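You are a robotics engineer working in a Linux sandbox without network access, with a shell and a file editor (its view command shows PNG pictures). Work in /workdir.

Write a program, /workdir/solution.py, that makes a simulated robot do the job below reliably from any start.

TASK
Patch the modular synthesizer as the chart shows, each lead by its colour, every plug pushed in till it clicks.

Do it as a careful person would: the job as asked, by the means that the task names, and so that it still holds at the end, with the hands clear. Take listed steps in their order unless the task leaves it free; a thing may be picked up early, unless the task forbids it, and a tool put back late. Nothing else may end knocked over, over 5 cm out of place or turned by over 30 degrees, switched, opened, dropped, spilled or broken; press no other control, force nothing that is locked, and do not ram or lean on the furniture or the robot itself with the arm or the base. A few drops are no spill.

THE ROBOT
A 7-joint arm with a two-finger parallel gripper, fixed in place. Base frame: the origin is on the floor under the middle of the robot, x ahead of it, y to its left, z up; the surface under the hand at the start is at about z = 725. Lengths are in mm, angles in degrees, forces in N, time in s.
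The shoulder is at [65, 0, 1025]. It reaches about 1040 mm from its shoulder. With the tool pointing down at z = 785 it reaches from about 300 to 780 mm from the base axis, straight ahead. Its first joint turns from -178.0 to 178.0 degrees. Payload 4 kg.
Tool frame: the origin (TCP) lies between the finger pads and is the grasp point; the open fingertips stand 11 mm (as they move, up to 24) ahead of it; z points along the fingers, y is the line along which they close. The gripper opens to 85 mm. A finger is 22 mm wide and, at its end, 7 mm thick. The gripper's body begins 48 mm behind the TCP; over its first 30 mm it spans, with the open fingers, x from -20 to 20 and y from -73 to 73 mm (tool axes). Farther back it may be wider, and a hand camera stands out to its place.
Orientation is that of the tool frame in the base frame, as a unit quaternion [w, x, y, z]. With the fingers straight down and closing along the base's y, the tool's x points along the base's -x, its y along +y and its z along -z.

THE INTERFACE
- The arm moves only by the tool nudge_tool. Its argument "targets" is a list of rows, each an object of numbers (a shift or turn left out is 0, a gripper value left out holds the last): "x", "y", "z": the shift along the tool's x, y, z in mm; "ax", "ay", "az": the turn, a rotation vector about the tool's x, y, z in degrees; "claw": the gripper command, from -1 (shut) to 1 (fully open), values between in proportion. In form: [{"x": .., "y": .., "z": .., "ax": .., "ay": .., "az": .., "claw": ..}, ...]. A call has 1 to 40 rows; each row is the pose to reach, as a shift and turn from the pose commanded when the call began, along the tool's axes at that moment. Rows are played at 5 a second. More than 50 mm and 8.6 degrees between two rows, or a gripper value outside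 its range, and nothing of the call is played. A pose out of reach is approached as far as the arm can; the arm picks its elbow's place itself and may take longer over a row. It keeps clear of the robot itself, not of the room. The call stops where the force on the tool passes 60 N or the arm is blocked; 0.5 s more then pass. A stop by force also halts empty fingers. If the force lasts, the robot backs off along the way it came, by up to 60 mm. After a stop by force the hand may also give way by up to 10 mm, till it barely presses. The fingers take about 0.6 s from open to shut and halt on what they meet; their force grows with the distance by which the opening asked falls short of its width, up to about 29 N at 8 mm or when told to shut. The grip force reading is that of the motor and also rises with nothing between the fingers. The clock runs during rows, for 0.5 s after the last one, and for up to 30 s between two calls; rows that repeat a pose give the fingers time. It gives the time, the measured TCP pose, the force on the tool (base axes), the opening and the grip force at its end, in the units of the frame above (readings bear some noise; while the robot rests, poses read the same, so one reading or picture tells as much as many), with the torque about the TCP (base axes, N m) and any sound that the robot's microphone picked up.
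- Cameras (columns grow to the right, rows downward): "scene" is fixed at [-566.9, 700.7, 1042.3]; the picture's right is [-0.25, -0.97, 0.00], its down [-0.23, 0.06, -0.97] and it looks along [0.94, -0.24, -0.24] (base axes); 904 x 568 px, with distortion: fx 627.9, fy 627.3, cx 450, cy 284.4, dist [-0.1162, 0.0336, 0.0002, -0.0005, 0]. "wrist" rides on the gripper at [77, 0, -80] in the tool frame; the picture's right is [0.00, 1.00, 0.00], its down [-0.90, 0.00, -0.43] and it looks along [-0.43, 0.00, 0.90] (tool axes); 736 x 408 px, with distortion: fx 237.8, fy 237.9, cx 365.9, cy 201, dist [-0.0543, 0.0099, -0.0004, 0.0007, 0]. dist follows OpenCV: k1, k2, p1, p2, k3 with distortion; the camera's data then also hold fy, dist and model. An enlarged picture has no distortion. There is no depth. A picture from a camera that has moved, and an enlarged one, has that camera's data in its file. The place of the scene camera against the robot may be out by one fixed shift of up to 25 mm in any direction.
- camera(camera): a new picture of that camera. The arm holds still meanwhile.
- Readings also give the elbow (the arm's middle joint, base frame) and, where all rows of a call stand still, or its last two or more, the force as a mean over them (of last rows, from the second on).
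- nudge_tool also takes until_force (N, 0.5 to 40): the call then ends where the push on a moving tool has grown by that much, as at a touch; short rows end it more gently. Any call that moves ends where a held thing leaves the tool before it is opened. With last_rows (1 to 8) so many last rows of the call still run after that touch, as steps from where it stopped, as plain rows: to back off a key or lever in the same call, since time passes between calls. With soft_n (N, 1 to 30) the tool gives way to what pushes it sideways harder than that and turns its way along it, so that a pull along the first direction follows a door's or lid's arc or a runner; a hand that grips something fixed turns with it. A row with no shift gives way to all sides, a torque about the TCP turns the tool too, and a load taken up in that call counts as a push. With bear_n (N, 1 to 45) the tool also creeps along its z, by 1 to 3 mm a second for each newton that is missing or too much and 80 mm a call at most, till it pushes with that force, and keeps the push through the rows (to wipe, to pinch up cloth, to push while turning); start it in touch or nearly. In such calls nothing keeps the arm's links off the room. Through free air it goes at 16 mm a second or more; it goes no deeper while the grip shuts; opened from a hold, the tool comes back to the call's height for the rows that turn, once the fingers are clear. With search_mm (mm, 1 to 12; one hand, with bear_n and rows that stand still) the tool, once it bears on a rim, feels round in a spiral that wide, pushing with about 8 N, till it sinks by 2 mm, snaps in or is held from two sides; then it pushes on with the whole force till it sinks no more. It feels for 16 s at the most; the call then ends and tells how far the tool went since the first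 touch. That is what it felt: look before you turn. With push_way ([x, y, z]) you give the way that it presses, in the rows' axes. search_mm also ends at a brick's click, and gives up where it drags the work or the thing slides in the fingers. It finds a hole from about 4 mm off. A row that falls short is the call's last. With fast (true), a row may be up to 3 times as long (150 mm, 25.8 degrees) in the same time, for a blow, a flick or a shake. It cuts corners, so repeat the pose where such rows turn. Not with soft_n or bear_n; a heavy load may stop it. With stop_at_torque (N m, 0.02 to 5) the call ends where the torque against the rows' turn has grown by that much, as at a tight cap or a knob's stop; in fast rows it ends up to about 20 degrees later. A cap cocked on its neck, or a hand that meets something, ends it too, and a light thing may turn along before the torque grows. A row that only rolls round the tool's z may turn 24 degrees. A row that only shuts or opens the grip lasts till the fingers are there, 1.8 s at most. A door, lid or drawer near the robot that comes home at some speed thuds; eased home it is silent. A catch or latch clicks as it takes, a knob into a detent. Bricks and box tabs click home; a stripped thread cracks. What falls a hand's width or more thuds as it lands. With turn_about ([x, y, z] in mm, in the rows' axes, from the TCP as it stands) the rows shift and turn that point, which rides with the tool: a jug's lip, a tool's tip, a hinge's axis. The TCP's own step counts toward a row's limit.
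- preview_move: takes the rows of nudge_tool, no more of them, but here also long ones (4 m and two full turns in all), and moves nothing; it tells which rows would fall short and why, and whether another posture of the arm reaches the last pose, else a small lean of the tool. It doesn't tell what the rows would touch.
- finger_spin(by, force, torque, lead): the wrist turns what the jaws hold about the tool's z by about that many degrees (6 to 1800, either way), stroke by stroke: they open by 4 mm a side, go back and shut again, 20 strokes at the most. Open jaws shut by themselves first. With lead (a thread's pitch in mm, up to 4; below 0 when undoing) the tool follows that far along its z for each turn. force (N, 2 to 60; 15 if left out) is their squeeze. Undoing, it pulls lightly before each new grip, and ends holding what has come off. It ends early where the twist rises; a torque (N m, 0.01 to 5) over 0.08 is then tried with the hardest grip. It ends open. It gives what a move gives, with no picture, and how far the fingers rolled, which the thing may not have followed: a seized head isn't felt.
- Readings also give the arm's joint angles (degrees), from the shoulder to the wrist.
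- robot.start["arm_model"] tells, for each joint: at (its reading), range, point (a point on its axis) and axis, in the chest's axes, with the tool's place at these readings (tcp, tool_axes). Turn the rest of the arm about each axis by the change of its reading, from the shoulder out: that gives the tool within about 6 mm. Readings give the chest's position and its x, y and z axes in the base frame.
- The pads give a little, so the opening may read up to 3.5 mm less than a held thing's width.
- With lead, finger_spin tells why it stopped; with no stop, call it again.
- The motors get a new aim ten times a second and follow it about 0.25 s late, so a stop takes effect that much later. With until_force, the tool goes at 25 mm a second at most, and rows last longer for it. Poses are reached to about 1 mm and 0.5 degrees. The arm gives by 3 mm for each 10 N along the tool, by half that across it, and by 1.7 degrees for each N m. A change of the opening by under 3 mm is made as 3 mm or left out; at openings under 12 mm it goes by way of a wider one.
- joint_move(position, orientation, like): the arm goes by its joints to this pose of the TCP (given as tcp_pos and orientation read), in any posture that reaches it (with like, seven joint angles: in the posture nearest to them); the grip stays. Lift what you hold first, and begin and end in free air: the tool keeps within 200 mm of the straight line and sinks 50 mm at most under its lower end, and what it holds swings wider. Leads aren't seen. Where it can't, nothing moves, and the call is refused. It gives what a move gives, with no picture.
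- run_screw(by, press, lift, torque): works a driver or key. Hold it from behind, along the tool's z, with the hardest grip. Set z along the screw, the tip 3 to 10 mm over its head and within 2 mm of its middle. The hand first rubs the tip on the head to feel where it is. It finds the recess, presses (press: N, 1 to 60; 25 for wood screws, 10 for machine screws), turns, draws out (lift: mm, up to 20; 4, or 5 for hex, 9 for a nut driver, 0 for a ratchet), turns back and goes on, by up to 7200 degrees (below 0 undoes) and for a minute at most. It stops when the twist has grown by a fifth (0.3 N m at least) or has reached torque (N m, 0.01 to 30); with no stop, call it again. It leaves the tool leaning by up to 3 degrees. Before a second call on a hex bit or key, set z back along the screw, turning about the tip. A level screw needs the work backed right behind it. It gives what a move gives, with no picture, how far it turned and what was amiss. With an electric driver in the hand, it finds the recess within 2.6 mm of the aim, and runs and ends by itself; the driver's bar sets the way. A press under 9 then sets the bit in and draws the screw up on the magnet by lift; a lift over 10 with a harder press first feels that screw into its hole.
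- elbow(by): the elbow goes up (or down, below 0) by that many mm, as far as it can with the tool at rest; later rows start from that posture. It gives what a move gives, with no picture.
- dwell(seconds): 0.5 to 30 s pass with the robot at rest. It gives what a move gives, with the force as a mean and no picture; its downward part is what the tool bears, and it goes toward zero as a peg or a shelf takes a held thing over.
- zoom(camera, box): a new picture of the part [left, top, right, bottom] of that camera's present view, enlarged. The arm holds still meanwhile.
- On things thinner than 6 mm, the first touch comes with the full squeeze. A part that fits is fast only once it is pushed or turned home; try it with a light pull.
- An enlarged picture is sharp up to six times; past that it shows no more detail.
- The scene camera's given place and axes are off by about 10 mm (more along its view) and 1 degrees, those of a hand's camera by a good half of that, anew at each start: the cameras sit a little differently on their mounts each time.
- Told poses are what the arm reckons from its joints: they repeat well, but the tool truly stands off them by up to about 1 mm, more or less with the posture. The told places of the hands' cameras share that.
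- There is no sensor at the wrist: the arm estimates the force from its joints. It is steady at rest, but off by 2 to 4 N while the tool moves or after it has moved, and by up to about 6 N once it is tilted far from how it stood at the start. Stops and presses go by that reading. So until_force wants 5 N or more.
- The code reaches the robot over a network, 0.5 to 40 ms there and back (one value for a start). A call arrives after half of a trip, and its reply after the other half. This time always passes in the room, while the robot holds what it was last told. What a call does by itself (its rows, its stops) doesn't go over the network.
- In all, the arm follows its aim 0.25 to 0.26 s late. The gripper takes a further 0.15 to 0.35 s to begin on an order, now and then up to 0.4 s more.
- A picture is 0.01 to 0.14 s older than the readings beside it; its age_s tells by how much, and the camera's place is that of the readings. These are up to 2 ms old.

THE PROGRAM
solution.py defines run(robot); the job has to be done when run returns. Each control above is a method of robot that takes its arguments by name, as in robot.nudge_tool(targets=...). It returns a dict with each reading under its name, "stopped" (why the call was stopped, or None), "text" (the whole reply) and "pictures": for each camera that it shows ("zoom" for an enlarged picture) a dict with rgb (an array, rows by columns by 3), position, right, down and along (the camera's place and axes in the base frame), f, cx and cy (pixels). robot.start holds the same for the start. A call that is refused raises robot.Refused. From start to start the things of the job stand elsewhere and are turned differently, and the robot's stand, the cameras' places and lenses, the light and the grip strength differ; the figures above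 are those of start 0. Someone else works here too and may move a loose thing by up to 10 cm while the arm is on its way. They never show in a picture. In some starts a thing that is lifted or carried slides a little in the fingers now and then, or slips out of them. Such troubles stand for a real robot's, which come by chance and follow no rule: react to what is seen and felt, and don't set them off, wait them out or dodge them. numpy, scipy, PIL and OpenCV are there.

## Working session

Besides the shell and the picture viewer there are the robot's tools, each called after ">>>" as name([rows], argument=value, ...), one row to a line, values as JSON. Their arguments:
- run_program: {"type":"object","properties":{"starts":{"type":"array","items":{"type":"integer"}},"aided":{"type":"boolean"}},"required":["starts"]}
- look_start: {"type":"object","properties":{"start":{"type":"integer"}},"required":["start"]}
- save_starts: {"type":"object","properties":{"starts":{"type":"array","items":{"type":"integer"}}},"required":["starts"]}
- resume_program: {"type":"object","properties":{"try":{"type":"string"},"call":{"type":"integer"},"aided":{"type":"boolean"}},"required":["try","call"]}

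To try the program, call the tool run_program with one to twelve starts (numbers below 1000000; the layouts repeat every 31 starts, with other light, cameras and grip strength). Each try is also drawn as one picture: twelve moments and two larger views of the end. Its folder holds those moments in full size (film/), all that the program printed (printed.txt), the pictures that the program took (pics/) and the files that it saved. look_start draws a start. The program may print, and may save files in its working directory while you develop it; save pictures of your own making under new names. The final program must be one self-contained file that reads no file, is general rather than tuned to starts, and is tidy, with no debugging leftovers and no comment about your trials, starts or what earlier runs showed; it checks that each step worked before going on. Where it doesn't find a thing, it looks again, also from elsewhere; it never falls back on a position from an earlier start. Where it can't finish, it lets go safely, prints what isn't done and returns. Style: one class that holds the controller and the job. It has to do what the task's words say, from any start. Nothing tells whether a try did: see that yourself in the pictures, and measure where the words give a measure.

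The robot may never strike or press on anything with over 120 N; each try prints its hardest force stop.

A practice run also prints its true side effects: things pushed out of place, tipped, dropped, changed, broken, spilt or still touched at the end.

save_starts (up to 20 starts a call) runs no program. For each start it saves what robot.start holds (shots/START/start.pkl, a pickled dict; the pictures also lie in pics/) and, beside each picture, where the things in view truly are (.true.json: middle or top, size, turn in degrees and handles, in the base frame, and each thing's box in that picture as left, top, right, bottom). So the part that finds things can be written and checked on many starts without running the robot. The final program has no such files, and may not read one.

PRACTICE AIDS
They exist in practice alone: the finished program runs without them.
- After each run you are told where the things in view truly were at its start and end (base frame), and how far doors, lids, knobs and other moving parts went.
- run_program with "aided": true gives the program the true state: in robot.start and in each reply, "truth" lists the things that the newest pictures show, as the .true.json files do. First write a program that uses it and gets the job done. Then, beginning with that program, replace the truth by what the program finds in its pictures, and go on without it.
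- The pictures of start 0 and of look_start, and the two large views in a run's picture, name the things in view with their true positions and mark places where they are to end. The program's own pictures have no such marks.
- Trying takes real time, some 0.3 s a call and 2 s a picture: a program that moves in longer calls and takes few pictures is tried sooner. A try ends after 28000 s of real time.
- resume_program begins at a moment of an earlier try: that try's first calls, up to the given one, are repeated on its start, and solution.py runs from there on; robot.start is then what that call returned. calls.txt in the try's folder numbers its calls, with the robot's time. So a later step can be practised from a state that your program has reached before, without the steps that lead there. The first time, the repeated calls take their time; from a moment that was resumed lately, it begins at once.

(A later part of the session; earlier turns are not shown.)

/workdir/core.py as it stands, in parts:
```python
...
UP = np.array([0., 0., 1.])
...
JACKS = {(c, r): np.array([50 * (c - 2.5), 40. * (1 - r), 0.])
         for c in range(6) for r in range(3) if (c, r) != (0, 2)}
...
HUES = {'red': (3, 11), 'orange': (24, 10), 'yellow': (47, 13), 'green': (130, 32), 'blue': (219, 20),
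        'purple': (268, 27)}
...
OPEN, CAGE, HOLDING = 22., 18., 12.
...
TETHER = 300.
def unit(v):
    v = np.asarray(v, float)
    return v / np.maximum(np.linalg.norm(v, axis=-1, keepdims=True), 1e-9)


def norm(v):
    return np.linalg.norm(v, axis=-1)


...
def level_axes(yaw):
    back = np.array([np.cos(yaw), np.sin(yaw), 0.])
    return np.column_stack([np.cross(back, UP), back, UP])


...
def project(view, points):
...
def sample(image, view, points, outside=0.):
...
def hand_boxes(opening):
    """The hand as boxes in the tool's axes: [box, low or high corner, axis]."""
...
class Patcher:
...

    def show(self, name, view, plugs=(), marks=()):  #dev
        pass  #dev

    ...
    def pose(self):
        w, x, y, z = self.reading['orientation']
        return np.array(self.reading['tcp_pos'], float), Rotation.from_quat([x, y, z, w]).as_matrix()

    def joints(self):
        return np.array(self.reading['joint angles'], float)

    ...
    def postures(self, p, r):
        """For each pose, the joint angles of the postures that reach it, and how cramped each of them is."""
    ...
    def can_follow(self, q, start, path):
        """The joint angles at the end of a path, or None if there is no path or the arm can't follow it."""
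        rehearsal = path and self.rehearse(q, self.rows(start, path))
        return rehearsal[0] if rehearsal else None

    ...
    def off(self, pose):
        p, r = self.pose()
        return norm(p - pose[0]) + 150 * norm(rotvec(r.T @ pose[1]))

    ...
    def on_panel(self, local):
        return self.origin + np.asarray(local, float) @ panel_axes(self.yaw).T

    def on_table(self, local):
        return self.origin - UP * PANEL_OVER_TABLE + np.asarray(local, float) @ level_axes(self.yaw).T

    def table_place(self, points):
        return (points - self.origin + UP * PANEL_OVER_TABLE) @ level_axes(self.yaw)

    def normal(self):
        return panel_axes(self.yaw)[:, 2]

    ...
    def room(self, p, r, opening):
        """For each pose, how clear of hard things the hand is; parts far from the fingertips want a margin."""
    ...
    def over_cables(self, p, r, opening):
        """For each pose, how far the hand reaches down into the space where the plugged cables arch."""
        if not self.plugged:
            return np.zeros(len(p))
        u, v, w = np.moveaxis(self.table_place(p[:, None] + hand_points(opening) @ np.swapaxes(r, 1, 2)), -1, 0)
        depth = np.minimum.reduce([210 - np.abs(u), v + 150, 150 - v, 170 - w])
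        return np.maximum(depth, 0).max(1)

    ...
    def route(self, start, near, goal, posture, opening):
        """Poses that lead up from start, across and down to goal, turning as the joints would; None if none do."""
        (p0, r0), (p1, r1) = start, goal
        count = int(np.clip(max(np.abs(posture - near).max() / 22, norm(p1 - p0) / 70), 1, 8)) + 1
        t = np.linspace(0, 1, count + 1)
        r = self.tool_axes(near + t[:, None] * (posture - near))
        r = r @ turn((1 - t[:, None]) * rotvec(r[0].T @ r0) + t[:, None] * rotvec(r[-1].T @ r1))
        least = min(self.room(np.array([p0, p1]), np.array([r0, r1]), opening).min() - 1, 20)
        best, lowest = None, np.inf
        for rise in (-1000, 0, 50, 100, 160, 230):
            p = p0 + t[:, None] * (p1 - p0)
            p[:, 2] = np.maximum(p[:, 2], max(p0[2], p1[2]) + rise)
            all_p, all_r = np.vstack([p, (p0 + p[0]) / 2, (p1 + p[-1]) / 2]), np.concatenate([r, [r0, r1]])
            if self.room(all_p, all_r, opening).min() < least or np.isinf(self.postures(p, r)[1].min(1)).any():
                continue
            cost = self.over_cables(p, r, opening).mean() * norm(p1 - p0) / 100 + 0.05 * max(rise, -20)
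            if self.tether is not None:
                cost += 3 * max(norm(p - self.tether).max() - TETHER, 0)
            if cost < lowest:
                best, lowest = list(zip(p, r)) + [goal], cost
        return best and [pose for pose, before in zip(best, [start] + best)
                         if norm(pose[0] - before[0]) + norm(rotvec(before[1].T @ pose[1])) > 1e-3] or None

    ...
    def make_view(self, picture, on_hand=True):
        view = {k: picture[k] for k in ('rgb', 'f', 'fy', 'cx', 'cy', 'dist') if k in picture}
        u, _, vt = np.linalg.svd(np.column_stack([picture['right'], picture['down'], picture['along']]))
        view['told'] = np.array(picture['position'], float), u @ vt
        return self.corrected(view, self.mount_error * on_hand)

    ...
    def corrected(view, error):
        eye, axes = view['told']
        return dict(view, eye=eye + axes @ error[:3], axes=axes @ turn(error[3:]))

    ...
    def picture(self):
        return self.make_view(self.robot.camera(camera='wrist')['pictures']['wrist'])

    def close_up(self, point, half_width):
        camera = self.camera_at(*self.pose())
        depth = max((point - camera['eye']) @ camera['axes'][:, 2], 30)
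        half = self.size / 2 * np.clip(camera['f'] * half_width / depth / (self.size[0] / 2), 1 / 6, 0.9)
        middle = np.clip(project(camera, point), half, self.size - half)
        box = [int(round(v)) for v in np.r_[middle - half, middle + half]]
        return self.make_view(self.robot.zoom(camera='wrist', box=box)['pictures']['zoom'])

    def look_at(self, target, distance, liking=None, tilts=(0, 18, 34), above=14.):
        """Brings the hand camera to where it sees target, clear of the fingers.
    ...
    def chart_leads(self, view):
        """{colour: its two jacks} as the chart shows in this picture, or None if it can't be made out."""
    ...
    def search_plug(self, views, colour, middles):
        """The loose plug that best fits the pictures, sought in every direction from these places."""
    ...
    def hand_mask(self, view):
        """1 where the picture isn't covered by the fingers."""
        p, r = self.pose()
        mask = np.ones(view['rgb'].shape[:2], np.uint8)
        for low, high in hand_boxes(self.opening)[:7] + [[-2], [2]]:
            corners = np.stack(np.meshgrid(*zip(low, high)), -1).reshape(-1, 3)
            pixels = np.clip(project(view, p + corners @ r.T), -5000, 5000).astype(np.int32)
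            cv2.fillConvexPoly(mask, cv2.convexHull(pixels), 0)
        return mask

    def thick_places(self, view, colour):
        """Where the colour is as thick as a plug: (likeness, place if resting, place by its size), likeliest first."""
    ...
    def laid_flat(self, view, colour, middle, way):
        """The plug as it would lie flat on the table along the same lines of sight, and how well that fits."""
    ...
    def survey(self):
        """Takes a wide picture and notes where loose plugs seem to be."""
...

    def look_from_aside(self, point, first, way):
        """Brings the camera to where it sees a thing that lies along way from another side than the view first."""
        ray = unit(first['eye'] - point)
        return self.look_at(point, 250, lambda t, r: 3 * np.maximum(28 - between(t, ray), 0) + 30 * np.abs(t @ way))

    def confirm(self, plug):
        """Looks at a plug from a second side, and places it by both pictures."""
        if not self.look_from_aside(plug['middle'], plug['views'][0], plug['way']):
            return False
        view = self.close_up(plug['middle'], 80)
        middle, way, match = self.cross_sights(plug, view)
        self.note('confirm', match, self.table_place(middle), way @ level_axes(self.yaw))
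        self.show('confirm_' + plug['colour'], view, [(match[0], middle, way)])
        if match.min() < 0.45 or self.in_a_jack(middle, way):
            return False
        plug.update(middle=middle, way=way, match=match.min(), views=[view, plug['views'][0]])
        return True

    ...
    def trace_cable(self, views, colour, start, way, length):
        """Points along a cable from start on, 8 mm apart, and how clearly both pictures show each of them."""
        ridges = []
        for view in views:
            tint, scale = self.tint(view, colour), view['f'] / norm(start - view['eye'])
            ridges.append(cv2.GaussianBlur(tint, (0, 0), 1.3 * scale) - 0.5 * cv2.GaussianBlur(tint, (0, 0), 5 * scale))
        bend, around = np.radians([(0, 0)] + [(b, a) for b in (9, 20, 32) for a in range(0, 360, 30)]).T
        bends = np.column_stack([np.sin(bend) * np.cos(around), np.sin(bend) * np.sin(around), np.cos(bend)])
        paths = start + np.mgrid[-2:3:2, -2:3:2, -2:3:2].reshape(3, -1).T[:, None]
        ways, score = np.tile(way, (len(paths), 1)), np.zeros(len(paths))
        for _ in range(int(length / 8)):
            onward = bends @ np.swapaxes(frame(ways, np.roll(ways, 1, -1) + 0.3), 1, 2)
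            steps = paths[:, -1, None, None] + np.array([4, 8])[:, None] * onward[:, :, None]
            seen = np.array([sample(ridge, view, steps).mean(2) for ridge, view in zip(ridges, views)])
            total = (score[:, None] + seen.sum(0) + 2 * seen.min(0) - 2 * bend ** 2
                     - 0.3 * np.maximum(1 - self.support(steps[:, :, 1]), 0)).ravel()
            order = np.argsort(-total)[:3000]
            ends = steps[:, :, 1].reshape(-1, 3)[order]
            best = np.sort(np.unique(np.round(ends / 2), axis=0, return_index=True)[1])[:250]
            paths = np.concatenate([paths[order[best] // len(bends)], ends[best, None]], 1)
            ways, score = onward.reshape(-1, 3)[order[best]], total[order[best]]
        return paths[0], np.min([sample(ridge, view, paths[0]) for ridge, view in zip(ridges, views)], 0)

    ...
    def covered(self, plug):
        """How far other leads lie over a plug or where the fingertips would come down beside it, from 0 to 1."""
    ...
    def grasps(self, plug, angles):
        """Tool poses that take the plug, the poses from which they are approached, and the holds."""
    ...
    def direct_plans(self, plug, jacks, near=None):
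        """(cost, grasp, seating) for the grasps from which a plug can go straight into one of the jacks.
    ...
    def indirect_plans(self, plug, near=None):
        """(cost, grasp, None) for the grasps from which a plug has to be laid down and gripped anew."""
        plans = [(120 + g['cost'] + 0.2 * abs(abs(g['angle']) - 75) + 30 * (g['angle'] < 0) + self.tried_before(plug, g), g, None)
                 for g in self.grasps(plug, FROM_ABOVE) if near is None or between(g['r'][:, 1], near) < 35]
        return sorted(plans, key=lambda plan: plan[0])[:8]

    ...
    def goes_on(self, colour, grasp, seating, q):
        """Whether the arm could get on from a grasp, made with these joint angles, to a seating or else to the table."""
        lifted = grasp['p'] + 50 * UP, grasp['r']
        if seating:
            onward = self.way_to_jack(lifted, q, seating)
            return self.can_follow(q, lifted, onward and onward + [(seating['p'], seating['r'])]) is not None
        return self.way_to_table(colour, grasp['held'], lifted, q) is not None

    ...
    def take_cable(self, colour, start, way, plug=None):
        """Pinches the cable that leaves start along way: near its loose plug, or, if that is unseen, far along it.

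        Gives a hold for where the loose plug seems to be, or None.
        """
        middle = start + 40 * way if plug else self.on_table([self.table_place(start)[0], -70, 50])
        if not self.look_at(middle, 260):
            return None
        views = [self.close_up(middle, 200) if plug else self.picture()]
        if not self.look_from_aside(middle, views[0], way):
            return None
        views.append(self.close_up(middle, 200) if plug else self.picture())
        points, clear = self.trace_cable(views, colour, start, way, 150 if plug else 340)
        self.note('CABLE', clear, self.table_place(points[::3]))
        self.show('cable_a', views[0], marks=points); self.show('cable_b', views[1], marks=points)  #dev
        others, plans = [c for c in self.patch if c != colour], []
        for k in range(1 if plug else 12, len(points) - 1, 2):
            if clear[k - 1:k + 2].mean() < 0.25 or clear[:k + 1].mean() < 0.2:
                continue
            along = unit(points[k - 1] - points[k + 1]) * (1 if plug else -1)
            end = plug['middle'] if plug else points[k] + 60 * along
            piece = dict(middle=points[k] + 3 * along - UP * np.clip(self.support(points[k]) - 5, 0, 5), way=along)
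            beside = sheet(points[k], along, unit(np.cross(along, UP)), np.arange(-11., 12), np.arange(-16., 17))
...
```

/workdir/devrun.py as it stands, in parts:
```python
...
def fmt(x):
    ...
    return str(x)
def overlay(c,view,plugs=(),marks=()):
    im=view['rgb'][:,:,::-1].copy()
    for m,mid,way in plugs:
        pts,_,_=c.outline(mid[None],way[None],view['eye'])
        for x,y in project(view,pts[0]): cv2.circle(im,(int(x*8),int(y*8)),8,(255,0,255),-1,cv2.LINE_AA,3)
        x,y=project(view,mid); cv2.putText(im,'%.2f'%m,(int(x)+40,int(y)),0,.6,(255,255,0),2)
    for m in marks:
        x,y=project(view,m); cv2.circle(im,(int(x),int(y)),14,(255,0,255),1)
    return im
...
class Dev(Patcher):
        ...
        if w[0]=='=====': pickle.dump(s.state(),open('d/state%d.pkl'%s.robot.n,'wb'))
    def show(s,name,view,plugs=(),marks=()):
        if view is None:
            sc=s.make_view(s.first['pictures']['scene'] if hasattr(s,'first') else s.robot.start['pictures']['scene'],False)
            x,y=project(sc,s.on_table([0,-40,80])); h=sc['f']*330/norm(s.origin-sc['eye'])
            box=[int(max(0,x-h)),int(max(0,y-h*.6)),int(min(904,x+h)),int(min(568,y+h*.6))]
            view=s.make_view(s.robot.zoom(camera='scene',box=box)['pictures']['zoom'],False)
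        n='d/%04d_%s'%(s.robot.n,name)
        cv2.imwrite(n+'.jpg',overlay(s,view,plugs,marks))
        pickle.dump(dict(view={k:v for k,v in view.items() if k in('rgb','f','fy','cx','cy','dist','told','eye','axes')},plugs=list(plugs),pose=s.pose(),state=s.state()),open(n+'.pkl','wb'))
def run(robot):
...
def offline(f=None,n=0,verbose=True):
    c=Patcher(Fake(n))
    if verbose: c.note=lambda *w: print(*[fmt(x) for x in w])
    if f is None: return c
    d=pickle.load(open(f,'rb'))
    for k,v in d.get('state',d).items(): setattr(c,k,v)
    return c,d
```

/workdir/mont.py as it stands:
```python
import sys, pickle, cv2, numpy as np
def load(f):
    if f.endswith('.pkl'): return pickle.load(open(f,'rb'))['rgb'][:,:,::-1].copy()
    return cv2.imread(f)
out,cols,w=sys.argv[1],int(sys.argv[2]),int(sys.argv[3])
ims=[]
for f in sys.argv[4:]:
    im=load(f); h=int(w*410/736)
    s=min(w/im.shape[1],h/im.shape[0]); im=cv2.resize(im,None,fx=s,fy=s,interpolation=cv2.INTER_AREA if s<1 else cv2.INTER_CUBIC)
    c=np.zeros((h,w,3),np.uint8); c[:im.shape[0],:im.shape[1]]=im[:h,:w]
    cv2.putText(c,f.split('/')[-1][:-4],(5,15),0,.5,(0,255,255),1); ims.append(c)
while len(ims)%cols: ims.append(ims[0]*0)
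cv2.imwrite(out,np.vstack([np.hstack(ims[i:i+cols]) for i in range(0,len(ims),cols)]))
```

```bash
cd /workdir; cat > t.py <<'E'
from devrun import *
for s in (2,19,11):
  d=pickle.load(open(f'runs/010_start{s}/survey.pkl','rb'))
  c=offline(n=s); c.origin,c.yaw=d['origin'],d['yaw']; c.note=lambda *w:None; c.chart_leads(c.corrected(d['views'][3],d['mount']))
  c.patch={k:0 for k in list(HUES)+['white']}; c.hand_mask=lambda v:1
  for i,cols in ((5,('white','yellow')),(9,('green','purple'))):
   v=c.corrected(d['views'][i],d['mount']); c.overview=v
   for col in cols:
    T=c.thick_places(v,col)
    for like,a,b in T[:2 if col=='yellow' else 1]:
        m,w,sc=c.search_plug([v],col,np.array([a,b])); m,w,fl=c.laid_flat(v,col,m,w); plug=dict(middle=m,way=w,colour=col,views=[v]); t1=time.time(); P=c.direct_plans(plug,[(1,1),(3,0)]); I=c.indirect_plans(plug); t2=time.time()
        out=[]
        for cost,g,se in P[:3]+I[:1]:
            there=c.route(c.aim,c.joints(),(g['hover'],g['r']),g['q'],OPEN)
            q=c.can_follow(c.joints(),c.aim,there and there+[(g['p'],g['r'])])
            out.append((round(cost),g['angle'],bool(there),q is not None and round(np.abs(q-g['q']).max()),c.goes_on(col,g,se,g['q'] if q is None else q)))
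        print(s,col,fmt(c.table_place(m)[:2]),fmt([fl,c.covered(plug)]),fmt(out),'%.2f %.2f'%(t2-t1,time.time()-t2))
E
python t.py
cat > t5.py <<'E'
from devrun import *
c,d=offline('runs/012_start19/d/0181_confirm_yellow.pkl',19)
_,m,w=d['plugs'][0]
import glob
vs=[pickle.load(open(f,'rb'))['view'] for f in sorted(glob.glob('runs/012_start19/d/01[78]*_survey_yellow.pkl'))]
print(len(vs),[fmt(c.table_place(v['eye'])) for v in vs])
vs=vs[1:3]
t=time.time(); P,cl=c.trace_cable(vs,'yellow',m-23*w,-w,150); print(time.time()-t,fmt(cl),fmt(c.table_place(P[::3])))
t=time.time(); P2,cl=c.trace_cable(vs,'yellow',c.on_panel(JACKS[1,2]+35*UP),c.normal(),400); print(time.time()-t,fmt(cl),fmt(c.table_place(P2[::3])))
ims=[]
for v in vs:
    im=cv2.resize(v['rgb'][:,:,::-1],None,fx=2,fy=2)
    for X,col in((P,(255,0,255)),(P2,(255,0,0))):
        for x,y in project(v,X): cv2.circle(im,(int(2*x+1),int(2*y+1)),2,col,-1)
    x,y=(2*project(v,m)).astype(int); im=cv2.copyMakeBorder(im,400,400,400,400,0)[y+100:y+700,x:x+800]; ims.append(im)
cv2.imwrite('m.jpg',np.hstack(ims))
E
python t5.py
```

```text
2 white [-210.8 -45.7] (0.68 0.00) ((90 30 False False False) (92 35 True 40 True) (93 30 True 41 True) (147 90 True 55 True)) 0.27 1.01
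2 yellow [-273.1 164.0] (0.66 0.00) ((147 90 True 52 True)) 0.11 0.70
2 yellow [-281.8 127.0] (0.67 0.00) ((182 45 False False True) (184 45 False False False) (186 45 False False False) (150 90 True 53 True)) 0.12 0.78
2 green [221.8 0.5] (0.64 0.00) ((114 45 True 33 True) (116 45 True 33 True) (119 45 True 27 True) (139 90 True 30 True)) 0.26 1.23
2 purple [213.0 89.2] (0.58 0.00) ((108 45 True False True) (111 45 True False True) (114 45 True False True) (138 90 True 26 True)) 0.20 1.03
19 white [-228.7 -7.3] (0.65 0.00) ((59 30 True 2 True) (61 30 True 1 True) (61 30 True 2 True) (134 75 True 8 True)) 0.20 1.07
19 yellow [-213.8 124.7] (0.61 0.00) ((118 45 True 4 False) (119 45 True 4 False) (122 45 True 4 False) (142 75 False False True)) 0.29 1.02
19 green [236.8 -66.8] (0.57 0.00) ((120 45 True 52 True) (123 45 True 52 True) (124 45 True 53 True) (143 90 True 38 True)) 0.30 1.43
19 purple [225.6 55.3] (0.49 0.16) ((125 45 True 53 True) (126 45 True 53 False) (128 45 True 53 True) (143 75 True 43 True)) 0.29 1.25
11 white [-235.2 -23.7] (0.68 0.00) ((145 45 True 23 True) (147 45 True 23 True) (149 45 True 23 True) (149 90 True 16 True)) 0.25 1.46
11 yellow [-214.1 179.9] (0.67 0.00) ((170 105 False False True)) 0.15 0.98
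11 yellow [-219.7 142.3] (0.65 0.00) ((151 105 False False True)) 0.16 1.08
11 green [214.2 -44.5] (0.70 0.00) ((108 45 True 39 True) (109 45 True 39 False) (111 45 True 39 True) (137 75 True 32 True)) 0.26 1.33
11 purple [259.7 80.2] (0.61 0.00) ((144 75 True 31 True)) 0.16 0.95
4 ['[-210.1 143.3 317.1]', '[-248.3 130.0 329.8]', '[-228.3 0.4 329.6]', '[2.0 29.0 329.2]']
0.2678413391113281 [0.65 0.69 0.71 0.50 0.63 0.70 0.70 0.68 0.67 0.65 0.64 0.65 0.68 0.62 0.08 -0.01 -0.00 -0.00 0.00] [[-169.3 -39.9 14.2] [-171.5 -48.6 33.9] [-176.9 -33.9 51.9] [-182.8 -22.5 72.2] [-187.3 -10.4 92.3] [-190.6 -6.0 115.5] [-194.0 -6.4 139.2]]
0.5261542797088623 [0.71 0.69 0.72 0.71 0.59 0.71 0.71 0.71 0.69 0.70 0.71 0.66 0.43 0.21 -0.03 -0.00 -0.00 0.00 0.00 0.00 0.00 0.00 0.00 0.00 0.00 0.00 0.00 0.00 0.00 0.00 0.00 0.00 0.00 0.00 0.00 0.00 0.00 0.00 0.00 0.00 0.00 0.00 0.00 0.00 0.00 0.00 0.00 0.00 0.00 0.00 0.00] [[-76.2 -48.0 73.2] [-78.5 -58.2 94.6] [-91.3 -50.9 112.7] [-105.5 -42.6 130.1] [-119.1 -32.2 146.6] [-128.9 -17.2 162.5] [-140.3 -3.5 178.4] [-151.1 11.2 193.9] [-161.4 26.9 208.8] [-171.7 42.6 223.8] [-183.5 55.7 239.9] [-196.0 67.0 256.9] [-207.6 80.4 273.1] [-218.8 94.7 288.6] [-229.9 111.0 302.2] [-241.6 123.3 319.1] [-249.2 132.3 339.9]]
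```

View /workdir/m.jpg

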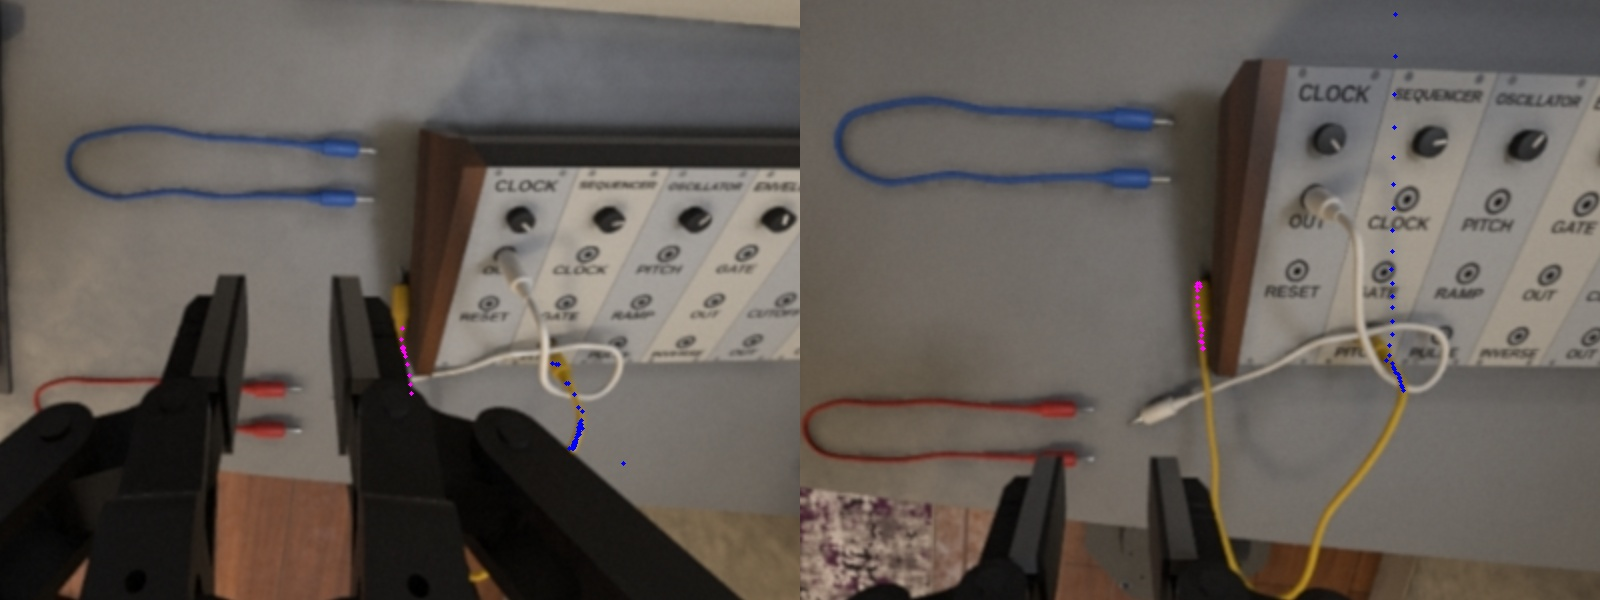

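```bash
cd /workdir; cat > t6.py <<'E'
from devrun import *
s=11
d=pickle.load(open(f'runs/010_start{s}/survey.pkl','rb'))
c=offline(n=s); c.origin,c.yaw=d['origin'],d['yaw']; c.chart_leads(c.corrected(d['views'][3],d['mount']))
print(c.origin,np.degrees(c.yaw),fmt(c.table_place(c.shoulder)),fmt(c.table_place(c.aim[0])),c.joints())
for uv in ((-214,180),(-220,142)):
    plug=dict(middle=c.on_table([*uv,6]),way=level_axes(c.yaw)@unit([1,-.1,0]),colour='yellow')
    print(fmt(plug['middle']),norm((plug['middle']-c.shoulder)[:2]))
    for g in c.grasps(plug,(45,60,75,90,105,120,-75,-90,-105))[:8]:
        there=c.route(c.aim,c.joints(),(g['hover'],g['r']),g['q'],OPEN)
        print(g['angle'],fmt(g['cost']),fmt(g['q']),fmt(g['r'][:,2]@level_axes(c.yaw)),fmt(c.postures(g['hover'][None],g['r'][None])[1].min()),bool(there))
E
python t6.py; python - <<'E'
import json,glob,numpy as np
for s in range(31):
    T=json.load(open(glob.glob(f'/workdir/shots/{s}/pics/*scene.true.json')[0]))
    T=T if isinstance(T,list) else T.get('things',T)
    P=[t for t in T if t.get('name')=='patch plug']
    k=[k for k in P[0] if k in('middle','top','position','pos')][0]
    print(s,sorted([int(np.hypot(t[k][0]-60,t[k][1])) for t in P])[-3:],end='; ')
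E
```

```text
chart [40.0 179.5] [-6.5 63.8] [0.04 0.04 0.04 0.05]
chart leads {'white': [(0, 0), (1, 0)], 'green': [(1, 1), (3, 0)], 'yellow': [(1, 2), (2, 0)], 'red': [(2, 1), (4, 0)], 'blue': [(3, 1), (5, 1)], 'purple': [(3, 2), (4, 1)], 'orange': [(4, 2), (5, 0)]}
[645.95188251  58.52225756 780.86094962] 8.791618911894023 [-31.8 -588.2 299.9] [0.9 -189.1 304.4] [-39.7  25.6 -64.2  92.3  23.6  77.1 152.3]
[791.1 297.5 730.9] 789.5314084104531
-105 35.46 [17 79 -0 21 -14 69 81] [-0.24 0.16 -0.96] 4.72 False
105 43.02 [17 79 -0 21 -14 69 -99] [-0.24 0.16 -0.96] 5.63 False
-90 46.51 [24 80 -0 19 4 71 68] [0.02 0.21 -0.98] 3.62 False
-105 47.19 [17 73 0 35 -14 57 84] [-0.24 0.22 -0.95] 4.85 False
105 54.58 [17 73 0 35 -14 57 -96] [-0.24 0.22 -0.95] 5.52 False
-90 54.89 [24 75 -0 31 6 61 66] [0.03 0.26 -0.97] 3.61 False
-105 55.97 [18 70 0 43 -14 49 85] [-0.23 0.27 -0.93] 4.95 True
90 56.03 [24 80 -0 19 4 71 -112] [0.02 0.21 -0.98] 5.83 False
[752.7 297.6 730.9] 754.0841257563737
-105 18.61 [17 82 -0 14 -15 81 78] [-0.26 0.02 -0.97] 8.10 False
-105 22.50 [17 74 -0 32 -15 67 81] [-0.25 0.09 -0.96] 4.75 False
105 26.48 [17 82 -0 14 -15 81 -102] [-0.26 0.02 -0.97] 9.38 False
105 30.21 [17 74 -0 32 -15 67 -99] [-0.25 0.09 -0.96] 5.69 False
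-90 33.71 [25 75 0 29 3 69 68] [0.01 0.14 -0.99] 3.53 False
-105 34.76 [18 70 -0 43 -15 57 83] [-0.24 0.16 -0.96] 4.87 False
90 43.48 [25 75 0 29 3 69 -112] [0.01 0.14 -0.99] 5.77 False
-90 44.33 [24 84 0 7 1 85 69] [0.01 0.07 -1.00] 29.29 FalseTraceback (most recent call last):
  File "<stdin>", line 6, in <module>
IndexError: list index out of range
```

```bash
cd /workdir; cat > ed.py <<'E'
s=open('/workdir/core.py').read()
def rep(a,b,n=1):
    global s
    assert s.count(a)>=1,a
    assert n==0 or s.count(a)==n,(s.count(a),a)
    s=s.replace(a,b)
def between(a,b,new):
    global s
    i=s.index(a); j=s.index(b,i) if b else len(s)
    s=s[:i]+new+s[j:]
def save(): open('/workdir/core.py','w').write(s)
E
python - <<'E'
exec(open('/workdir/ed.py').read())
between("        best, lowest = None, np.inf\n        for rise in","        return best and [pose",'''        low, high = sorted((p0[2], p1[2]))
        levels = [low] + list(np.arange(low + 60, high - 20, 60)) + [high + rise for rise in (0, 50, 100, 160, 230)]
        inward = np.sin(np.pi * t)[:, None] * unit((self.shoulder - (p0 + p1) / 2) * [1, 1, 0])
        best, lowest = None, np.inf
        for detour, level in ((detour, level) for detour in (0, 90, -90) for level in levels):
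            if detour and best:
                break
            p = p0 + t[:, None] * (p1 - p0) + detour * inward
            p[:, 2] = np.maximum(p[:, 2], level)
            all_p, all_r = np.vstack([p, (p0 + p[0]) / 2, (p1 + p[-1]) / 2]), np.concatenate([r, [r0, r1]])
            if np.isinf(self.postures(p[1:], r[1:])[1].min(1)).any() or self.room(all_p, all_r, opening).min() < least:
                continue
            cost = self.over_cables(p, r, opening).mean() * norm(p1 - p0) / 100 + 0.05 * level
            if self.tether is not None:
                cost += 3 * max(norm(p - self.tether).max() - TETHER, 0)
            if cost < lowest:
                best, lowest = list(zip(p, r)) + [goal], cost
''')
between("        ridges = []\n        for view in views:","        bend, around =",'''        ridges = []
        for view in views:
            tint, scale = self.tint(view, colour), view['f'] / norm(start - view['eye'])
            ridge = cv2.GaussianBlur(tint, (0, 0), 1.3 * scale) - 0.5 * cv2.GaussianBlur(tint, (0, 0), 5 * scale)
            ridges.append(np.where(self.hand_mask(view), ridge, 0.2).astype(np.float32))
''')
rep("""            seen = np.array([sample(ridge, view, steps).mean(2) for ridge, view in zip(ridges, views)])
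""","""            seen = np.array([sample(ridge, view, steps, 0.2).mean(2)
                             * np.minimum(norm(np.cross(onward, unit(steps[:, :, 0] - view['eye']))) / 0.6, 1)
                             for ridge, view in zip(ridges, views)])
""")
rep("return paths[0], np.min([sample(ridge, view, paths[0]) for ridge, view in zip(ridges, views)], 0)",
    "return paths[0], np.sort([sample(ridge, view, paths[0]) for ridge, view in zip(ridges, views)], 0)[-2]")
rep("how clearly both pictures show each","how clearly two of the pictures show each")
rep("""        p, r = self.pose()
        mask = np.ones""","""        p, r = view['pose']
        mask = np.ones""")
rep("hand_boxes(self.opening)[:7]","hand_boxes(view['opening'])[:7]")
rep("""        view['told'] = np.array(picture['position'], float), u @ vt
""","""        view.update(told=(np.array(picture['position'], float), u @ vt), pose=self.pose(), opening=self.opening)
""")
between("    def look_from_aside(","        view = self.close_up(plug['middle'], 80)",'''    def confirm(self, plug):
        """Looks at a plug from a second side, and places it by both pictures."""
        ray = unit(plug['views'][0]['eye'] - plug['middle'])
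        if not self.look_at(plug['middle'], 250, lambda t, r: 3 * np.maximum(28 - between(t, ray), 0)
                            + 30 * np.abs(t @ plug['way'])):
            return False
''')
between("        if not self.look_at(middle, 260):","        points, clear = self.trace_cable",'''        views = []

        def unlike_before(towards, r):
            return (sum(3 * np.maximum(30 - between(towards, view['eye'] - middle), 0) for view in views)
                    + 40 * np.maximum(-r[..., 0] @ way, 0))

        for _ in range(3):
            if self.look_at(middle, 270, unlike_before, above=20.):
                views.append(self.close_up(middle, 240) if plug else self.picture())
        if len(views) < 2:
            return None
''')
rep("self.show('cable_a', views[0], marks=points); self.show('cable_b', views[1], marks=points)  #dev","[self.show('cable_%d' % i, v, dots=points) for i, v in enumerate(views)]  #dev")
rep("def show(self, name, view, plugs=(), marks=()):","def show(self, name, view, plugs=(), marks=(), dots=()):")
save()
d=open('/workdir/devrun.py').read()
d=d.replace("def overlay(c,view,plugs=(),marks=()):\n    im=view['rgb'][:,:,::-1].copy()","def overlay(c,view,plugs=(),marks=(),dots=()):\n    im=view['rgb'][:,:,::-1].copy()\n    for m in dots: cv2.circle(im,tuple(int(round(a)) for a in project(view,m)),2,(255,0,255),-1)")
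d=d.replace("def show(s,name,view,plugs=(),marks=()):","def show(s,name,view,plugs=(),marks=(),dots=()):").replace("overlay(s,view,plugs,marks))","overlay(s,view,plugs,marks,dots))").replace("'told','eye','axes')","'told','eye','axes','pose','opening')")
open('/workdir/devrun.py','w').write(d)
E
python t.py; df -h /workdir | tail -1; du -sh runs
```

```text
2 white [-210.8 -45.7] (0.68 0.00) ((90 30 True False False) (92 35 True 40 True) (93 30 True 41 True) (147 90 True 55 True)) 0.28 1.01
2 yellow [-273.1 164.0] (0.66 0.00) ((147 90 True 52 True)) 0.10 0.63
2 yellow [-281.8 127.0] (0.67 0.00) ((182 45 True False True) (184 45 True False False) (186 45 True False False) (150 90 True 53 True)) 0.12 0.74
2 green [221.8 0.5] (0.64 0.00) ((114 45 True 33 True) (116 45 True 33 True) (119 45 True 27 True) (139 90 True 28 True)) 0.18 0.89
2 purple [213.0 89.2] (0.58 0.00) ((108 45 True 17 True) (111 45 True 17 True) (114 45 True 17 True) (138 90 True 25 True)) 0.17 0.79
19 white [-228.7 -7.3] (0.65 0.00) ((59 30 True 2 True) (61 30 True 1 True) (61 30 True 2 True) (134 75 True 8 True)) 0.19 1.02
19 yellow [-213.8 124.7] (0.61 0.00) ((118 45 True 4 True) (119 45 True 4 True) (122 45 True 4 True) (142 75 True 5 True)) 0.26 0.78
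19 green [236.8 -66.8] (0.57 0.00) ((120 45 True 52 True) (123 45 True 52 True) (124 45 True 53 True) (143 90 True 38 True)) 0.20 0.85
19 purple [225.6 55.3] (0.49 0.16) ((125 45 True 53 True) (126 45 True 53 True) (128 45 True 53 True) (143 75 True 43 True)) 0.17 1.05
11 white [-235.2 -23.7] (0.68 0.00) ((145 45 True 23 True) (147 45 True 23 True) (149 45 True 23 True) (149 90 True 16 True)) 0.32 1.26
11 yellow [-214.1 179.9] (0.67 0.00) ((170 105 True 8 True)) 0.16 0.85
11 yellow [-219.7 142.3] (0.65 0.00) ((151 105 False False True)) 0.17 0.62
11 green [214.2 -44.5] (0.70 0.00) ((108 45 True 39 True) (109 45 True 39 True) (111 45 True 39 True) (137 75 True 32 True)) 0.25 0.94
11 purple [259.7 80.2] (0.61 0.00) ((144 75 True 31 True)) 0.13 0.71
/dev/vda        252G  4.6G   77G   6% /
3.2G	runs
```

>>> run_program(starts=[0,2,12,16,19,20])

```text
start 0: the program ran to its end; ended at 1130 s after 959 calls; force stops 1, the hardest at 66 N; side effects: none; picture: runs/015_start0/film.png
truly, at the start (base frame, mm): patch lead middle [-40.0, 581.0, 728.0]; patch plug middle [54.0, 517.0, 731.0], turned 174.0 degrees; patch plug middle [70.0, 552.0, 731.0], turned -129.0 degrees; patch lead middle [136.0, 780.0, 728.0]; patch plug middle [180.0, 676.0, 731.0], turned 51.0 degrees; patch plug middle [212.0, 696.0, 731.0], turned 85.0 degrees; patch lead middle [288.0, 158.0, 728.0]; patch plug middle [221.0, 249.0, 731.0], turned 176.0 degrees; patch plug middle [255.0, 266.0, 731.0], turned -177.0 degrees; patch lead middle [-111.0, 497.0, 724.0]; patch plug middle [-5.0, 458.0, 731.0], turned -100.0 degrees; patch plug middle [1.0, 495.0, 731.0], turned -100.0 degrees; patch lead middle [527.0, 227.0, 728.0]; patch lead middle [54.0, 694.0, 728.0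]; patch plug middle [106.0, 594.0, 731.0], turned 58.0 degrees; patch plug middle [136.0, 616.0, 731.0], turned 58.0 degrees
truly, at the end (base frame, mm): patch lead middle [179.0, 366.0, 802.0]; patch plug middle [174.0, 441.0, 804.0], turned 45.0 degrees; patch plug middle [212.0, 410.0, 805.0], turned -153.0 degrees; patch lead middle [208.0, 301.0, 785.0]; patch plug middle [251.0, 378.0, 804.0], turned 32.0 degrees; patch plug middle [165.0, 351.0, 777.0], turned 131.0 degrees; patch lead middle [220.0, 160.0, 713.0]; patch plug middle [236.0, 242.0, 733.0], turned -46.0 degrees; patch plug middle [224.0, 269.0, 731.0], turned -1.0 degrees; patch lead middle [263.0, 256.0, 807.0]; patch plug middle [329.0, 316.0, 806.0], turned 24.0 degrees; patch plug middle [227.0, 349.0, 791.0], turned -170.0 degrees; patch lead middle [267.0, 217.0, 767.0]; patch plug middle [242.0, 289.0, 777.0], turned -128.0 degrees; patch plug middle [305.0, 286.0, 790.0], turned -161.0 degrees; patch lead middle [268.0, 236.0, 782.0]
plugged 12 unclicked set() t 1129.8
real 2348 cpu 168 calls 959

start 2: the program ran to its end; ended at 1135 s after 1119 calls; force stops 3, the hardest at 62 N; side effects: none; picture: runs/015_start2/film.png
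truly, at the start (base frame, mm): patch lead middle [370.0, 327.0, 728.0]; patch plug middle [341.0, 218.0, 731.0], turned 90.0 degrees; patch plug middle [379.0, 214.0, 731.0], turned 159.0 degrees; patch lead middle [602.0, 381.0, 728.0]; patch plug middle [553.0, 279.0, 731.0], turned 2.0 degrees; patch plug middle [590.0, 269.0, 731.0], turned 36.0 degrees; patch lead middle [423.0, -327.0, 728.0]; patch plug middle [410.0, -215.0, 731.0], turned 147.0 degrees; patch plug middle [448.0, -217.0, 731.0], turned 153.0 degrees; patch lead middle [306.0, 245.0, 728.0]; patch plug middle [264.0, 140.0, 731.0], turned 143.0 degrees; patch plug middle [301.0, 132.0, 731.0], turned 154.0 degrees; patch lead middle [511.0, -323.0, 728.0]; patch plug middle [499.0, -210.0, 731.0], turned 29.0 degrees; patch plug middle [537.0, -212.0, 731.0], turned 20.0 degrees; patch lead middle [447.0, 338.0, 728.0]
truly, at the end (base frame, mm): patch lead middle [354.0, 184.0, 772.0]; patch plug middle [452.0, 264.0, 732.0], turned 135.0 degrees; patch plug middle [388.0, 141.0, 807.0], turned 101.0 degrees; patch lead middle [325.0, 174.0, 754.0]; patch plug middle [367.0, 87.0, 789.0], turned -78.0 degrees; patch lead middle [423.0, -327.0, 728.0]; patch plug middle [410.0, -215.0, 731.0], turned 147.0 degrees; patch plug middle [448.0, -217.0, 731.0], turned 153.0 degrees; patch lead middle [299.0, 242.0, 728.0]; patch plug middle [259.0, 140.0, 731.0], turned 151.0 degrees; patch plug middle [270.0, 132.0, 731.0], turned 149.0 degrees; patch lead middle [511.0, -323.0, 728.0]; patch plug middle [499.0, -210.0, 731.0], turned 29.0 degrees; patch plug middle [537.0, -212.0, 731.0], turned 20.0 degrees; patch lead middle [449.0, 335.0, 728.0]; patch lead middle [245.0, -14.0, 675.0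]
plugged 1 unclicked set() t 1135.0
real 2170 cpu 183 calls 1119

start 12: the program ran to its end; ended at 1140 s after 995 calls; force stops 0; side effects: none; picture: runs/015_start12/film.png
truly, at the start (base frame, mm): patch lead middle [641.0, -77.0, 729.0]; patch plug middle [543.0, -133.0, 731.0], turned 130.0 degrees; patch plug middle [567.0, -163.0, 731.0], turned 130.0 degrees; patch lead middle [757.0, -235.0, 728.0]; patch plug middle [702.0, -333.0, 731.0], turned -1.0 degrees; patch plug middle [738.0, -346.0, 731.0], turned 32.0 degrees; patch lead middle [146.0, -563.0, 728.0]; patch plug middle [215.0, -473.0, 731.0], turned 124.0 degrees; patch plug middle [241.0, -501.0, 731.0], turned 107.0 degrees; patch lead middle [492.0, -50.0, 728.0]; patch plug middle [423.0, -140.0, 731.0], turned 128.0 degrees; patch plug middle [456.0, -157.0, 731.0], turned 139.0 degrees; patch lead middle [238.0, -650.0, 728.0]; patch plug middle [346.0, -615.0, 731.0], turned -38.0 degrees; patch lead middle [694.0, -87.0, 728.0]; patch plug middle [630.0, -180.0, 731.0], turned 9.0 degrees
truly, at the end (base frame, mm): patch lead middle [587.0, -226.0, 783.0]; patch plug middle [557.0, -302.0, 804.0], turned -147.0 degrees; patch plug middle [530.0, -146.0, 731.0], turned 166.0 degrees; patch lead middle [522.0, -284.0, 818.0]; patch plug middle [470.0, -277.0, 778.0], turned -98.0 degrees; patch plug middle [482.0, -367.0, 804.0], turned -4.0 degrees; patch lead middle [410.0, -310.0, 867.0]; patch plug middle [495.0, -306.0, 790.0], turned -77.0 degrees; patch plug middle [443.0, -400.0, 804.0], turned 126.0 degrees; patch lead middle [381.0, -348.0, 869.0]; patch plug middle [457.0, -339.0, 790.0], turned -23.0 degrees; patch plug middle [406.0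, -432.0, 804.0], turned -53.0 degrees; patch lead middle [327.0, -347.0, 785.0]; patch plug middle [381.0, -403.0, 792.0], turned 145.0 degrees; patch plug middle [394.0, -343.0, 777.0], turned 114.0 degrees; patch lead middle [339.0, -345.0, 815.0]
plugged 13 unclicked {(4, 2)} t 1139.6
real 2168 cpu 160 calls 995

start 16: the program ran to its end; ended at 927 s after 715 calls; force stops 0; side effects: none; picture: runs/015_start16/film.png
truly, at the start (base frame, mm): patch lead middle [59.0, 641.0, 728.0]; patch plug middle [149.0, 571.0, 731.0], turned 157.0 degrees; patch plug middle [167.0, 604.0, 731.0], turned -134.0 degrees; patch lead middle [309.0, 771.0, 728.0]; patch plug middle [413.0, 726.0, 731.0], turned 95.0 degrees; patch plug middle [422.0, 763.0, 731.0], turned 128.0 degrees; patch lead middle [640.0, 226.0, 729.0]; patch plug middle [527.0, 262.0, 731.0], turned 89.0 degrees; patch plug middle [554.0, 291.0, 731.0], turned 14.0 degrees; patch lead middle [41.0, 585.0, 728.0]; patch plug middle [112.0, 497.0, 731.0], turned -156.0 degrees; patch plug middle [137.0, 525.0, 731.0], turned -145.0 degrees; patch lead middle [671.0, 271.0, 729.0]; patch plug middle [585.0, 337.0, 731.0], turned -142.0 degrees; patch plug middle [605.0, 369.0, 731.0], turned -140.0 degrees; patch lead middle [164.0, 752.0, 728.0]
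truly, at the end (base frame, mm): patch lead middle [240.0, 475.0, 823.0]; patch plug middle [277.0, 540.0, 804.0], turned -35.0 degrees; patch plug middle [317.0, 511.0, 804.0], turned 63.0 degrees; patch lead middle [318.0, 403.0, 791.0]; patch plug middle [359.0, 482.0, 804.0], turned -9.0 degrees; patch plug middle [274.0, 450.0, 777.0], turned 122.0 degrees; patch lead middle [306.0, 498.0, 836.0]; patch plug middle [399.0, 453.0, 804.0], turned -116.0 degrees; patch plug middle [296.0, 481.0, 790.0], turned -179.0 degrees; patch lead middle [380.0, 369.0, 825.0]; patch plug middle [337.0, 451.0, 790.0], turned -167.0 degrees; patch plug middle [440.0, 424.0, 805.0], turned -173.0 degrees; patch lead middle [359.0, 334.0, 787.0]; patch plug middle [355.0, 392.0, 777.0], turned -51.0 degrees; patch plug middle [417.0, 393.0, 791.0], turned -117.0 degrees; patch lead middle [381.0, 337.0, 807.0]
plugged 14 unclicked set() t 927.2
real 1892 cpu 99 calls 715

start 19: the program ran to its end; ended at 1088 s after 911 calls; force stops 0; side effects: none; picture: runs/015_start19/film.png
truly, at the start (base frame, mm): patch lead middle [601.0, -128.0, 728.0]; patch plug middle [526.0, -213.0, 731.0], turned 77.0 degrees; patch plug middle [558.0, -233.0, 731.0], turned 134.0 degrees; patch lead middle [743.0, -259.0, 728.0]; patch plug middle [652.0, -327.0, 731.0], turned -25.0 degrees; patch plug middle [679.0, -353.0, 731.0], turned 8.0 degrees; patch lead middle [127.0, -618.0, 729.0]; patch plug middle [227.0, -560.0, 731.0], turned -67.0 degrees; patch plug middle [238.0, -602.0, 731.0], turned -71.0 degrees; patch lead middle [566.0, -49.0, 728.0]; patch plug middle [482.0, -124.0, 731.0], turned 117.0 degrees; patch plug middle [512.0, -148.0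, 731.0], turned 128.0 degrees; patch lead middle [248.0, -704.0, 728.0]; patch plug middle [330.0, -626.0, 731.0], turned -24.0 degrees; patch plug middle [351.0, -658.0, 731.0], turned -32.0 degrees; patch lead middle [688.0, -208.0, 728.0]
truly, at the end (base frame, mm): patch lead middle [449.0, -354.0, 804.0]; patch plug middle [497.0, -378.0, 805.0], turned -110.0 degrees; patch plug middle [527.0, -339.0, 804.0], turned -51.0 degrees; patch lead middle [487.0, -327.0, 844.0]; patch plug middle [438.0, -331.0, 777.0], turned -108.0 degrees; patch plug middle [466.0, -417.0, 804.0], turned 9.0 degrees; patch lead middle [381.0, -384.0, 817.0]; patch plug middle [451.0, -331.0, 782.0], turned -19.0 degrees; patch plug middle [435.0, -457.0, 804.0], turned 80.0 degrees; patch lead middle [351.0, -413.0, 831.0]; patch plug middle [436.0, -394.0, 791.0], turned -47.0 degrees; patch plug middle [404.0, -496.0, 804.0], turned -47.0 degrees; patch lead middle [318.0, -418.0, 777.0]; patch plug middle [376.0, -410.0, 777.0], turned 149.0 degrees; patch plug middle [374.0, -473.0, 790.0], turned 25.0 degrees; patch lead middle [330.0, -418.0, 828.0]
plugged 14 unclicked {(1, 1)} t 1088.5
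real 2231 cpu 132 calls 911

start 20: the program ran to its end; ended at 974 s after 801 calls; force stops 0; side effects: none; picture: runs/015_start20/film.png
truly, at the start (base frame, mm): patch lead middle [87.0, 694.0, 728.0]; patch plug middle [143.0, 595.0, 731.0], turned 147.0 degrees; patch plug middle [173.0, 619.0, 731.0], turned -156.0 degrees; patch lead middle [146.0, 801.0, 731.0]; patch plug middle [254.0, 762.0, 731.0], turned 63.0 degrees; patch plug middle [260.0, 821.0, 731.0], turned 80.0 degrees; patch lead middle [561.0, 249.0, 728.0]; patch plug middle [464.0, 308.0, 731.0], turned -163.0 degrees; patch plug middle [489.0, 336.0, 731.0], turned -155.0 degrees; patch lead middle [83.0, 554.0, 728.0]; patch plug middle [178.0, 492.0, 731.0], turned -138.0 degrees; patch plug middle [193.0, 526.0, 731.0], turned -127.0 degrees; patch lead middle [657.0, 320.0, 728.0]; patch plug middle [547.0, 346.0, 731.0], turned 99.0 degrees; patch plug middle [562.0, 381.0, 731.0], turned 91.0 degrees; patch lead middle [164.0, 766.0, 728.0]
truly, at the end (base frame, mm): patch lead middle [340.0, 550.0, 812.0]; patch plug middle [302.0, 622.0, 804.0], turned 54.0 degrees; patch plug middle [336.0, 586.0, 804.0], turned -101.0 degrees; patch lead middle [281.0, 584.0, 814.0]; patch plug middle [282.0, 534.0, 777.0], turned 4.0 degrees; patch plug middle [371.0, 550.0, 804.0], turned 85.0 degrees; patch lead middle [358.0, 560.0, 890.0]; patch plug middle [406.0, 514.0, 804.0], turned 171.0 degrees; patch plug middle [309.0, 560.0, 790.0], turned -32.0 degrees; patch lead middle [347.0, 515.0, 818.0]; patch plug middle [344.0, 524.0, 790.0], turned -172.0 degrees; patch plug middle [440.0, 478.0, 804.0], turned 34.0 degrees; patch lead middle [359.0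, 393.0, 793.0]; patch plug middle [413.0, 452.0, 791.0], turned -98.0 degrees; patch plug middle [351.0, 462.0, 777.0], turned -159.0 degrees; patch lead middle [360.0, 405.0, 807.0]
plugged 14 unclicked set() t 973.8
real 1987 cpu 120 calls 801
```

```bash
cd /workdir; cat > sum.sh <<'E'
#!/bin/bash
# one line per attempt
python - "$@" <<'P'
import sys,re
for run in sys.argv[1:]:
    out=[];print('##',run)
    for l in open(f'/workdir/runs/{run}/log.txt'):
        w=l.split()
        if len(w)<2: continue
        k=w[1]
        if k=='=====': out.append(f"{w[0]} {w[2][:3]}{'2' if l.count('(')==2 else '1'} t{float(w[-1]):.0f}:"); continue
        if not out: continue
        t={'in':lambda:'s%d'%len(re.findall('True|False',l)),'confirm':lambda:'c','plan':lambda:'P'+w[3],'moved':lambda:'mv','shut':lambda:'sh%.0f'%float(w[2]),'CABLE':lambda:'CAB','pinched':lambda:'pin','pinch':lambda:'nopin',
           'REGRIP':lambda:'RG'+('-' if w[2] in('None','False') else ''),'skimmed':lambda:'sk'+w[2],'carry':lambda:'>'+w[2][1]+w[3][0],'touch':lambda:'t','push':lambda:'p','regripped':lambda:'R','INSERTED':lambda:'OK','UNCLICKED':lambda:'UNCLICKED','NOT':lambda:'NOENT','UNWIND':lambda:'UNW',
           'HEARD':lambda:'' if 'snap' in l else '!'+'_'.join(w[2:5]),'move':lambda:'' if 'as much as' in l else 'STOP','preview':lambda:'x','rehearsal':lambda:'y','REPAIR':lambda:'REPAIR'}.get(k)
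        if t and t(): out[-1]+=' '+t()
    for o in out: print(re.sub(r'( \S+)(?:\1(?= |$))+',lambda m:m.group(1)+'*%d'%(len(m.group(0))//len(m.group(1))),o)[:210])
P
E
chmod +x sum.sh; ./sum.sh 015_start2 015_start0; python mont.py m.jpg 2 736 $(ls runs/015_start16/d/*inspect.jpg)
```

```text
## 015_start2
35 whi1 t46: s2 P30 mv sh12 RG sk30 sh12 >00 t*5 NOENT >00 t*2 p*2 OK
119 whi2 t137: s0*6 s1 c s0*2 CAB P-90 pin RG-
213 whi2 t209: s1 c s1 c P30 mv P105 sh12 RG sk30 sk45 STOP sk60
264 whi2 t272: s1 c s1 c s1 c P45 STOP
294 whi2 t312: y*5 s1 c P75 sh12 >10 t NOENT RG-
332 whi2 t356: s1 P90 sh12 RG- y*2
355 yel1 t377: s2 P90 mv sh12 RG sk35 sh12 >12 t*2 NOENT >12 NOENT RG-
410 yel1 t436: s1 x*2 CAB P115 nopin
434 yel1 t462: s1 c P40 mv STOP
452 yel1 t480: s2 c P120 mv sh12 RG-
481 yel1 t515: s2 P30 mv sh12 >12 t NOENT >12 t*5 NOENT RG-
548 yel1 t589: s2 c P120
565 ora1 t606: s2 c P90 mv sh12 RG y sk30
597 ora1 t645: s2 P35 mv sh12 >42 t*5 NOENT >42 t*5 NOENT RG sk35 sh12 >42 t*5 NOENT >42 t*5 NOENT RG sk30 sh12 >42 t*5 NOENT >42 t*5 NOENT RG sk30 sh12 >42 t*5 NOENT >42 t*5 NOENT !thud
929 ora1 t980: s0 s2 c*2 s1 c s1 c s0*2 s1 c s0*2
1018 ora1 t1046: s1 c s1 c s1 c s0 s1 c s2 c*2 s0*3
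## 015_start0
32 whi1 t43: s2 c P30 sh12 >00 t p*4 OK
67 whi2 t82: s1 c P40 sh12 >10 t p*2 OK
99 yel1 t121: s1 c P90 sh12 RG sk30 sh12 >20 t p*4 OK
146 yel2 t180: s1 c P35 sh12 >12 t p*2 OK
179 ora1 t219: s2 c P40 sh12 >42 t p*3 OK
212 ora2 t260: s1 c y*3 P75 sh12 RG sk75 sh12 RG-
260 ora2 t327: s1 P90 sh12 RG-
283 ora2 t350: s1 P120 sh12 RG sk30 sh12 >50 t p*5 OK
330 pur1 t406: s2 P90 sh12 RG sk30 sh12 y >32 t p*3 OK
376 pur2 t462: s0*2 s1 P90 sh12 RG sk105 sh12 RG-
417 pur2 t504: s1 c P90 sh12 RG-
443 pur2 t533: s1 P90 sh12 RG sk30 sh12 >41 t p*3 OK
489 blu1 t590: s2 P90 sh12 RG sk35 sh12 >31 t p*3 OK
534 blu2 t647: s1 c P105 sh12 RG y sk30
566 blu2 t691: s1 c P40 mv sh12 >51 t*2 p*3 OK
605 red1 t737: s2 STOP P30 sh12 >40 t p*2 OK
636 red2 t775: s1 c CAB P65 pin RG sk30 sh3 RG STOP sk35 STOP y*3
686 red2 t841: s1 c P90 sh12 RG-
714 red2 t875: s1 c P30 sh12 >21 t p*3 OK
748 gre1 t918: s1 P90 sh12 STOP RG-
771 gre1 t951: s1 c P120
789 gre1 t970: s1 c P75
807 gre1 t990: s1 c P105 sh0
828 gre1 t1010: s1 c s0 s1 c P105 mv P30
866 gre1 t1043: s0 s1 c P75
889 gre1 t1062: s1 c s0 s1 c P90
918 gre1 t1087: s0 s1 c P90 mv STOP P30
```

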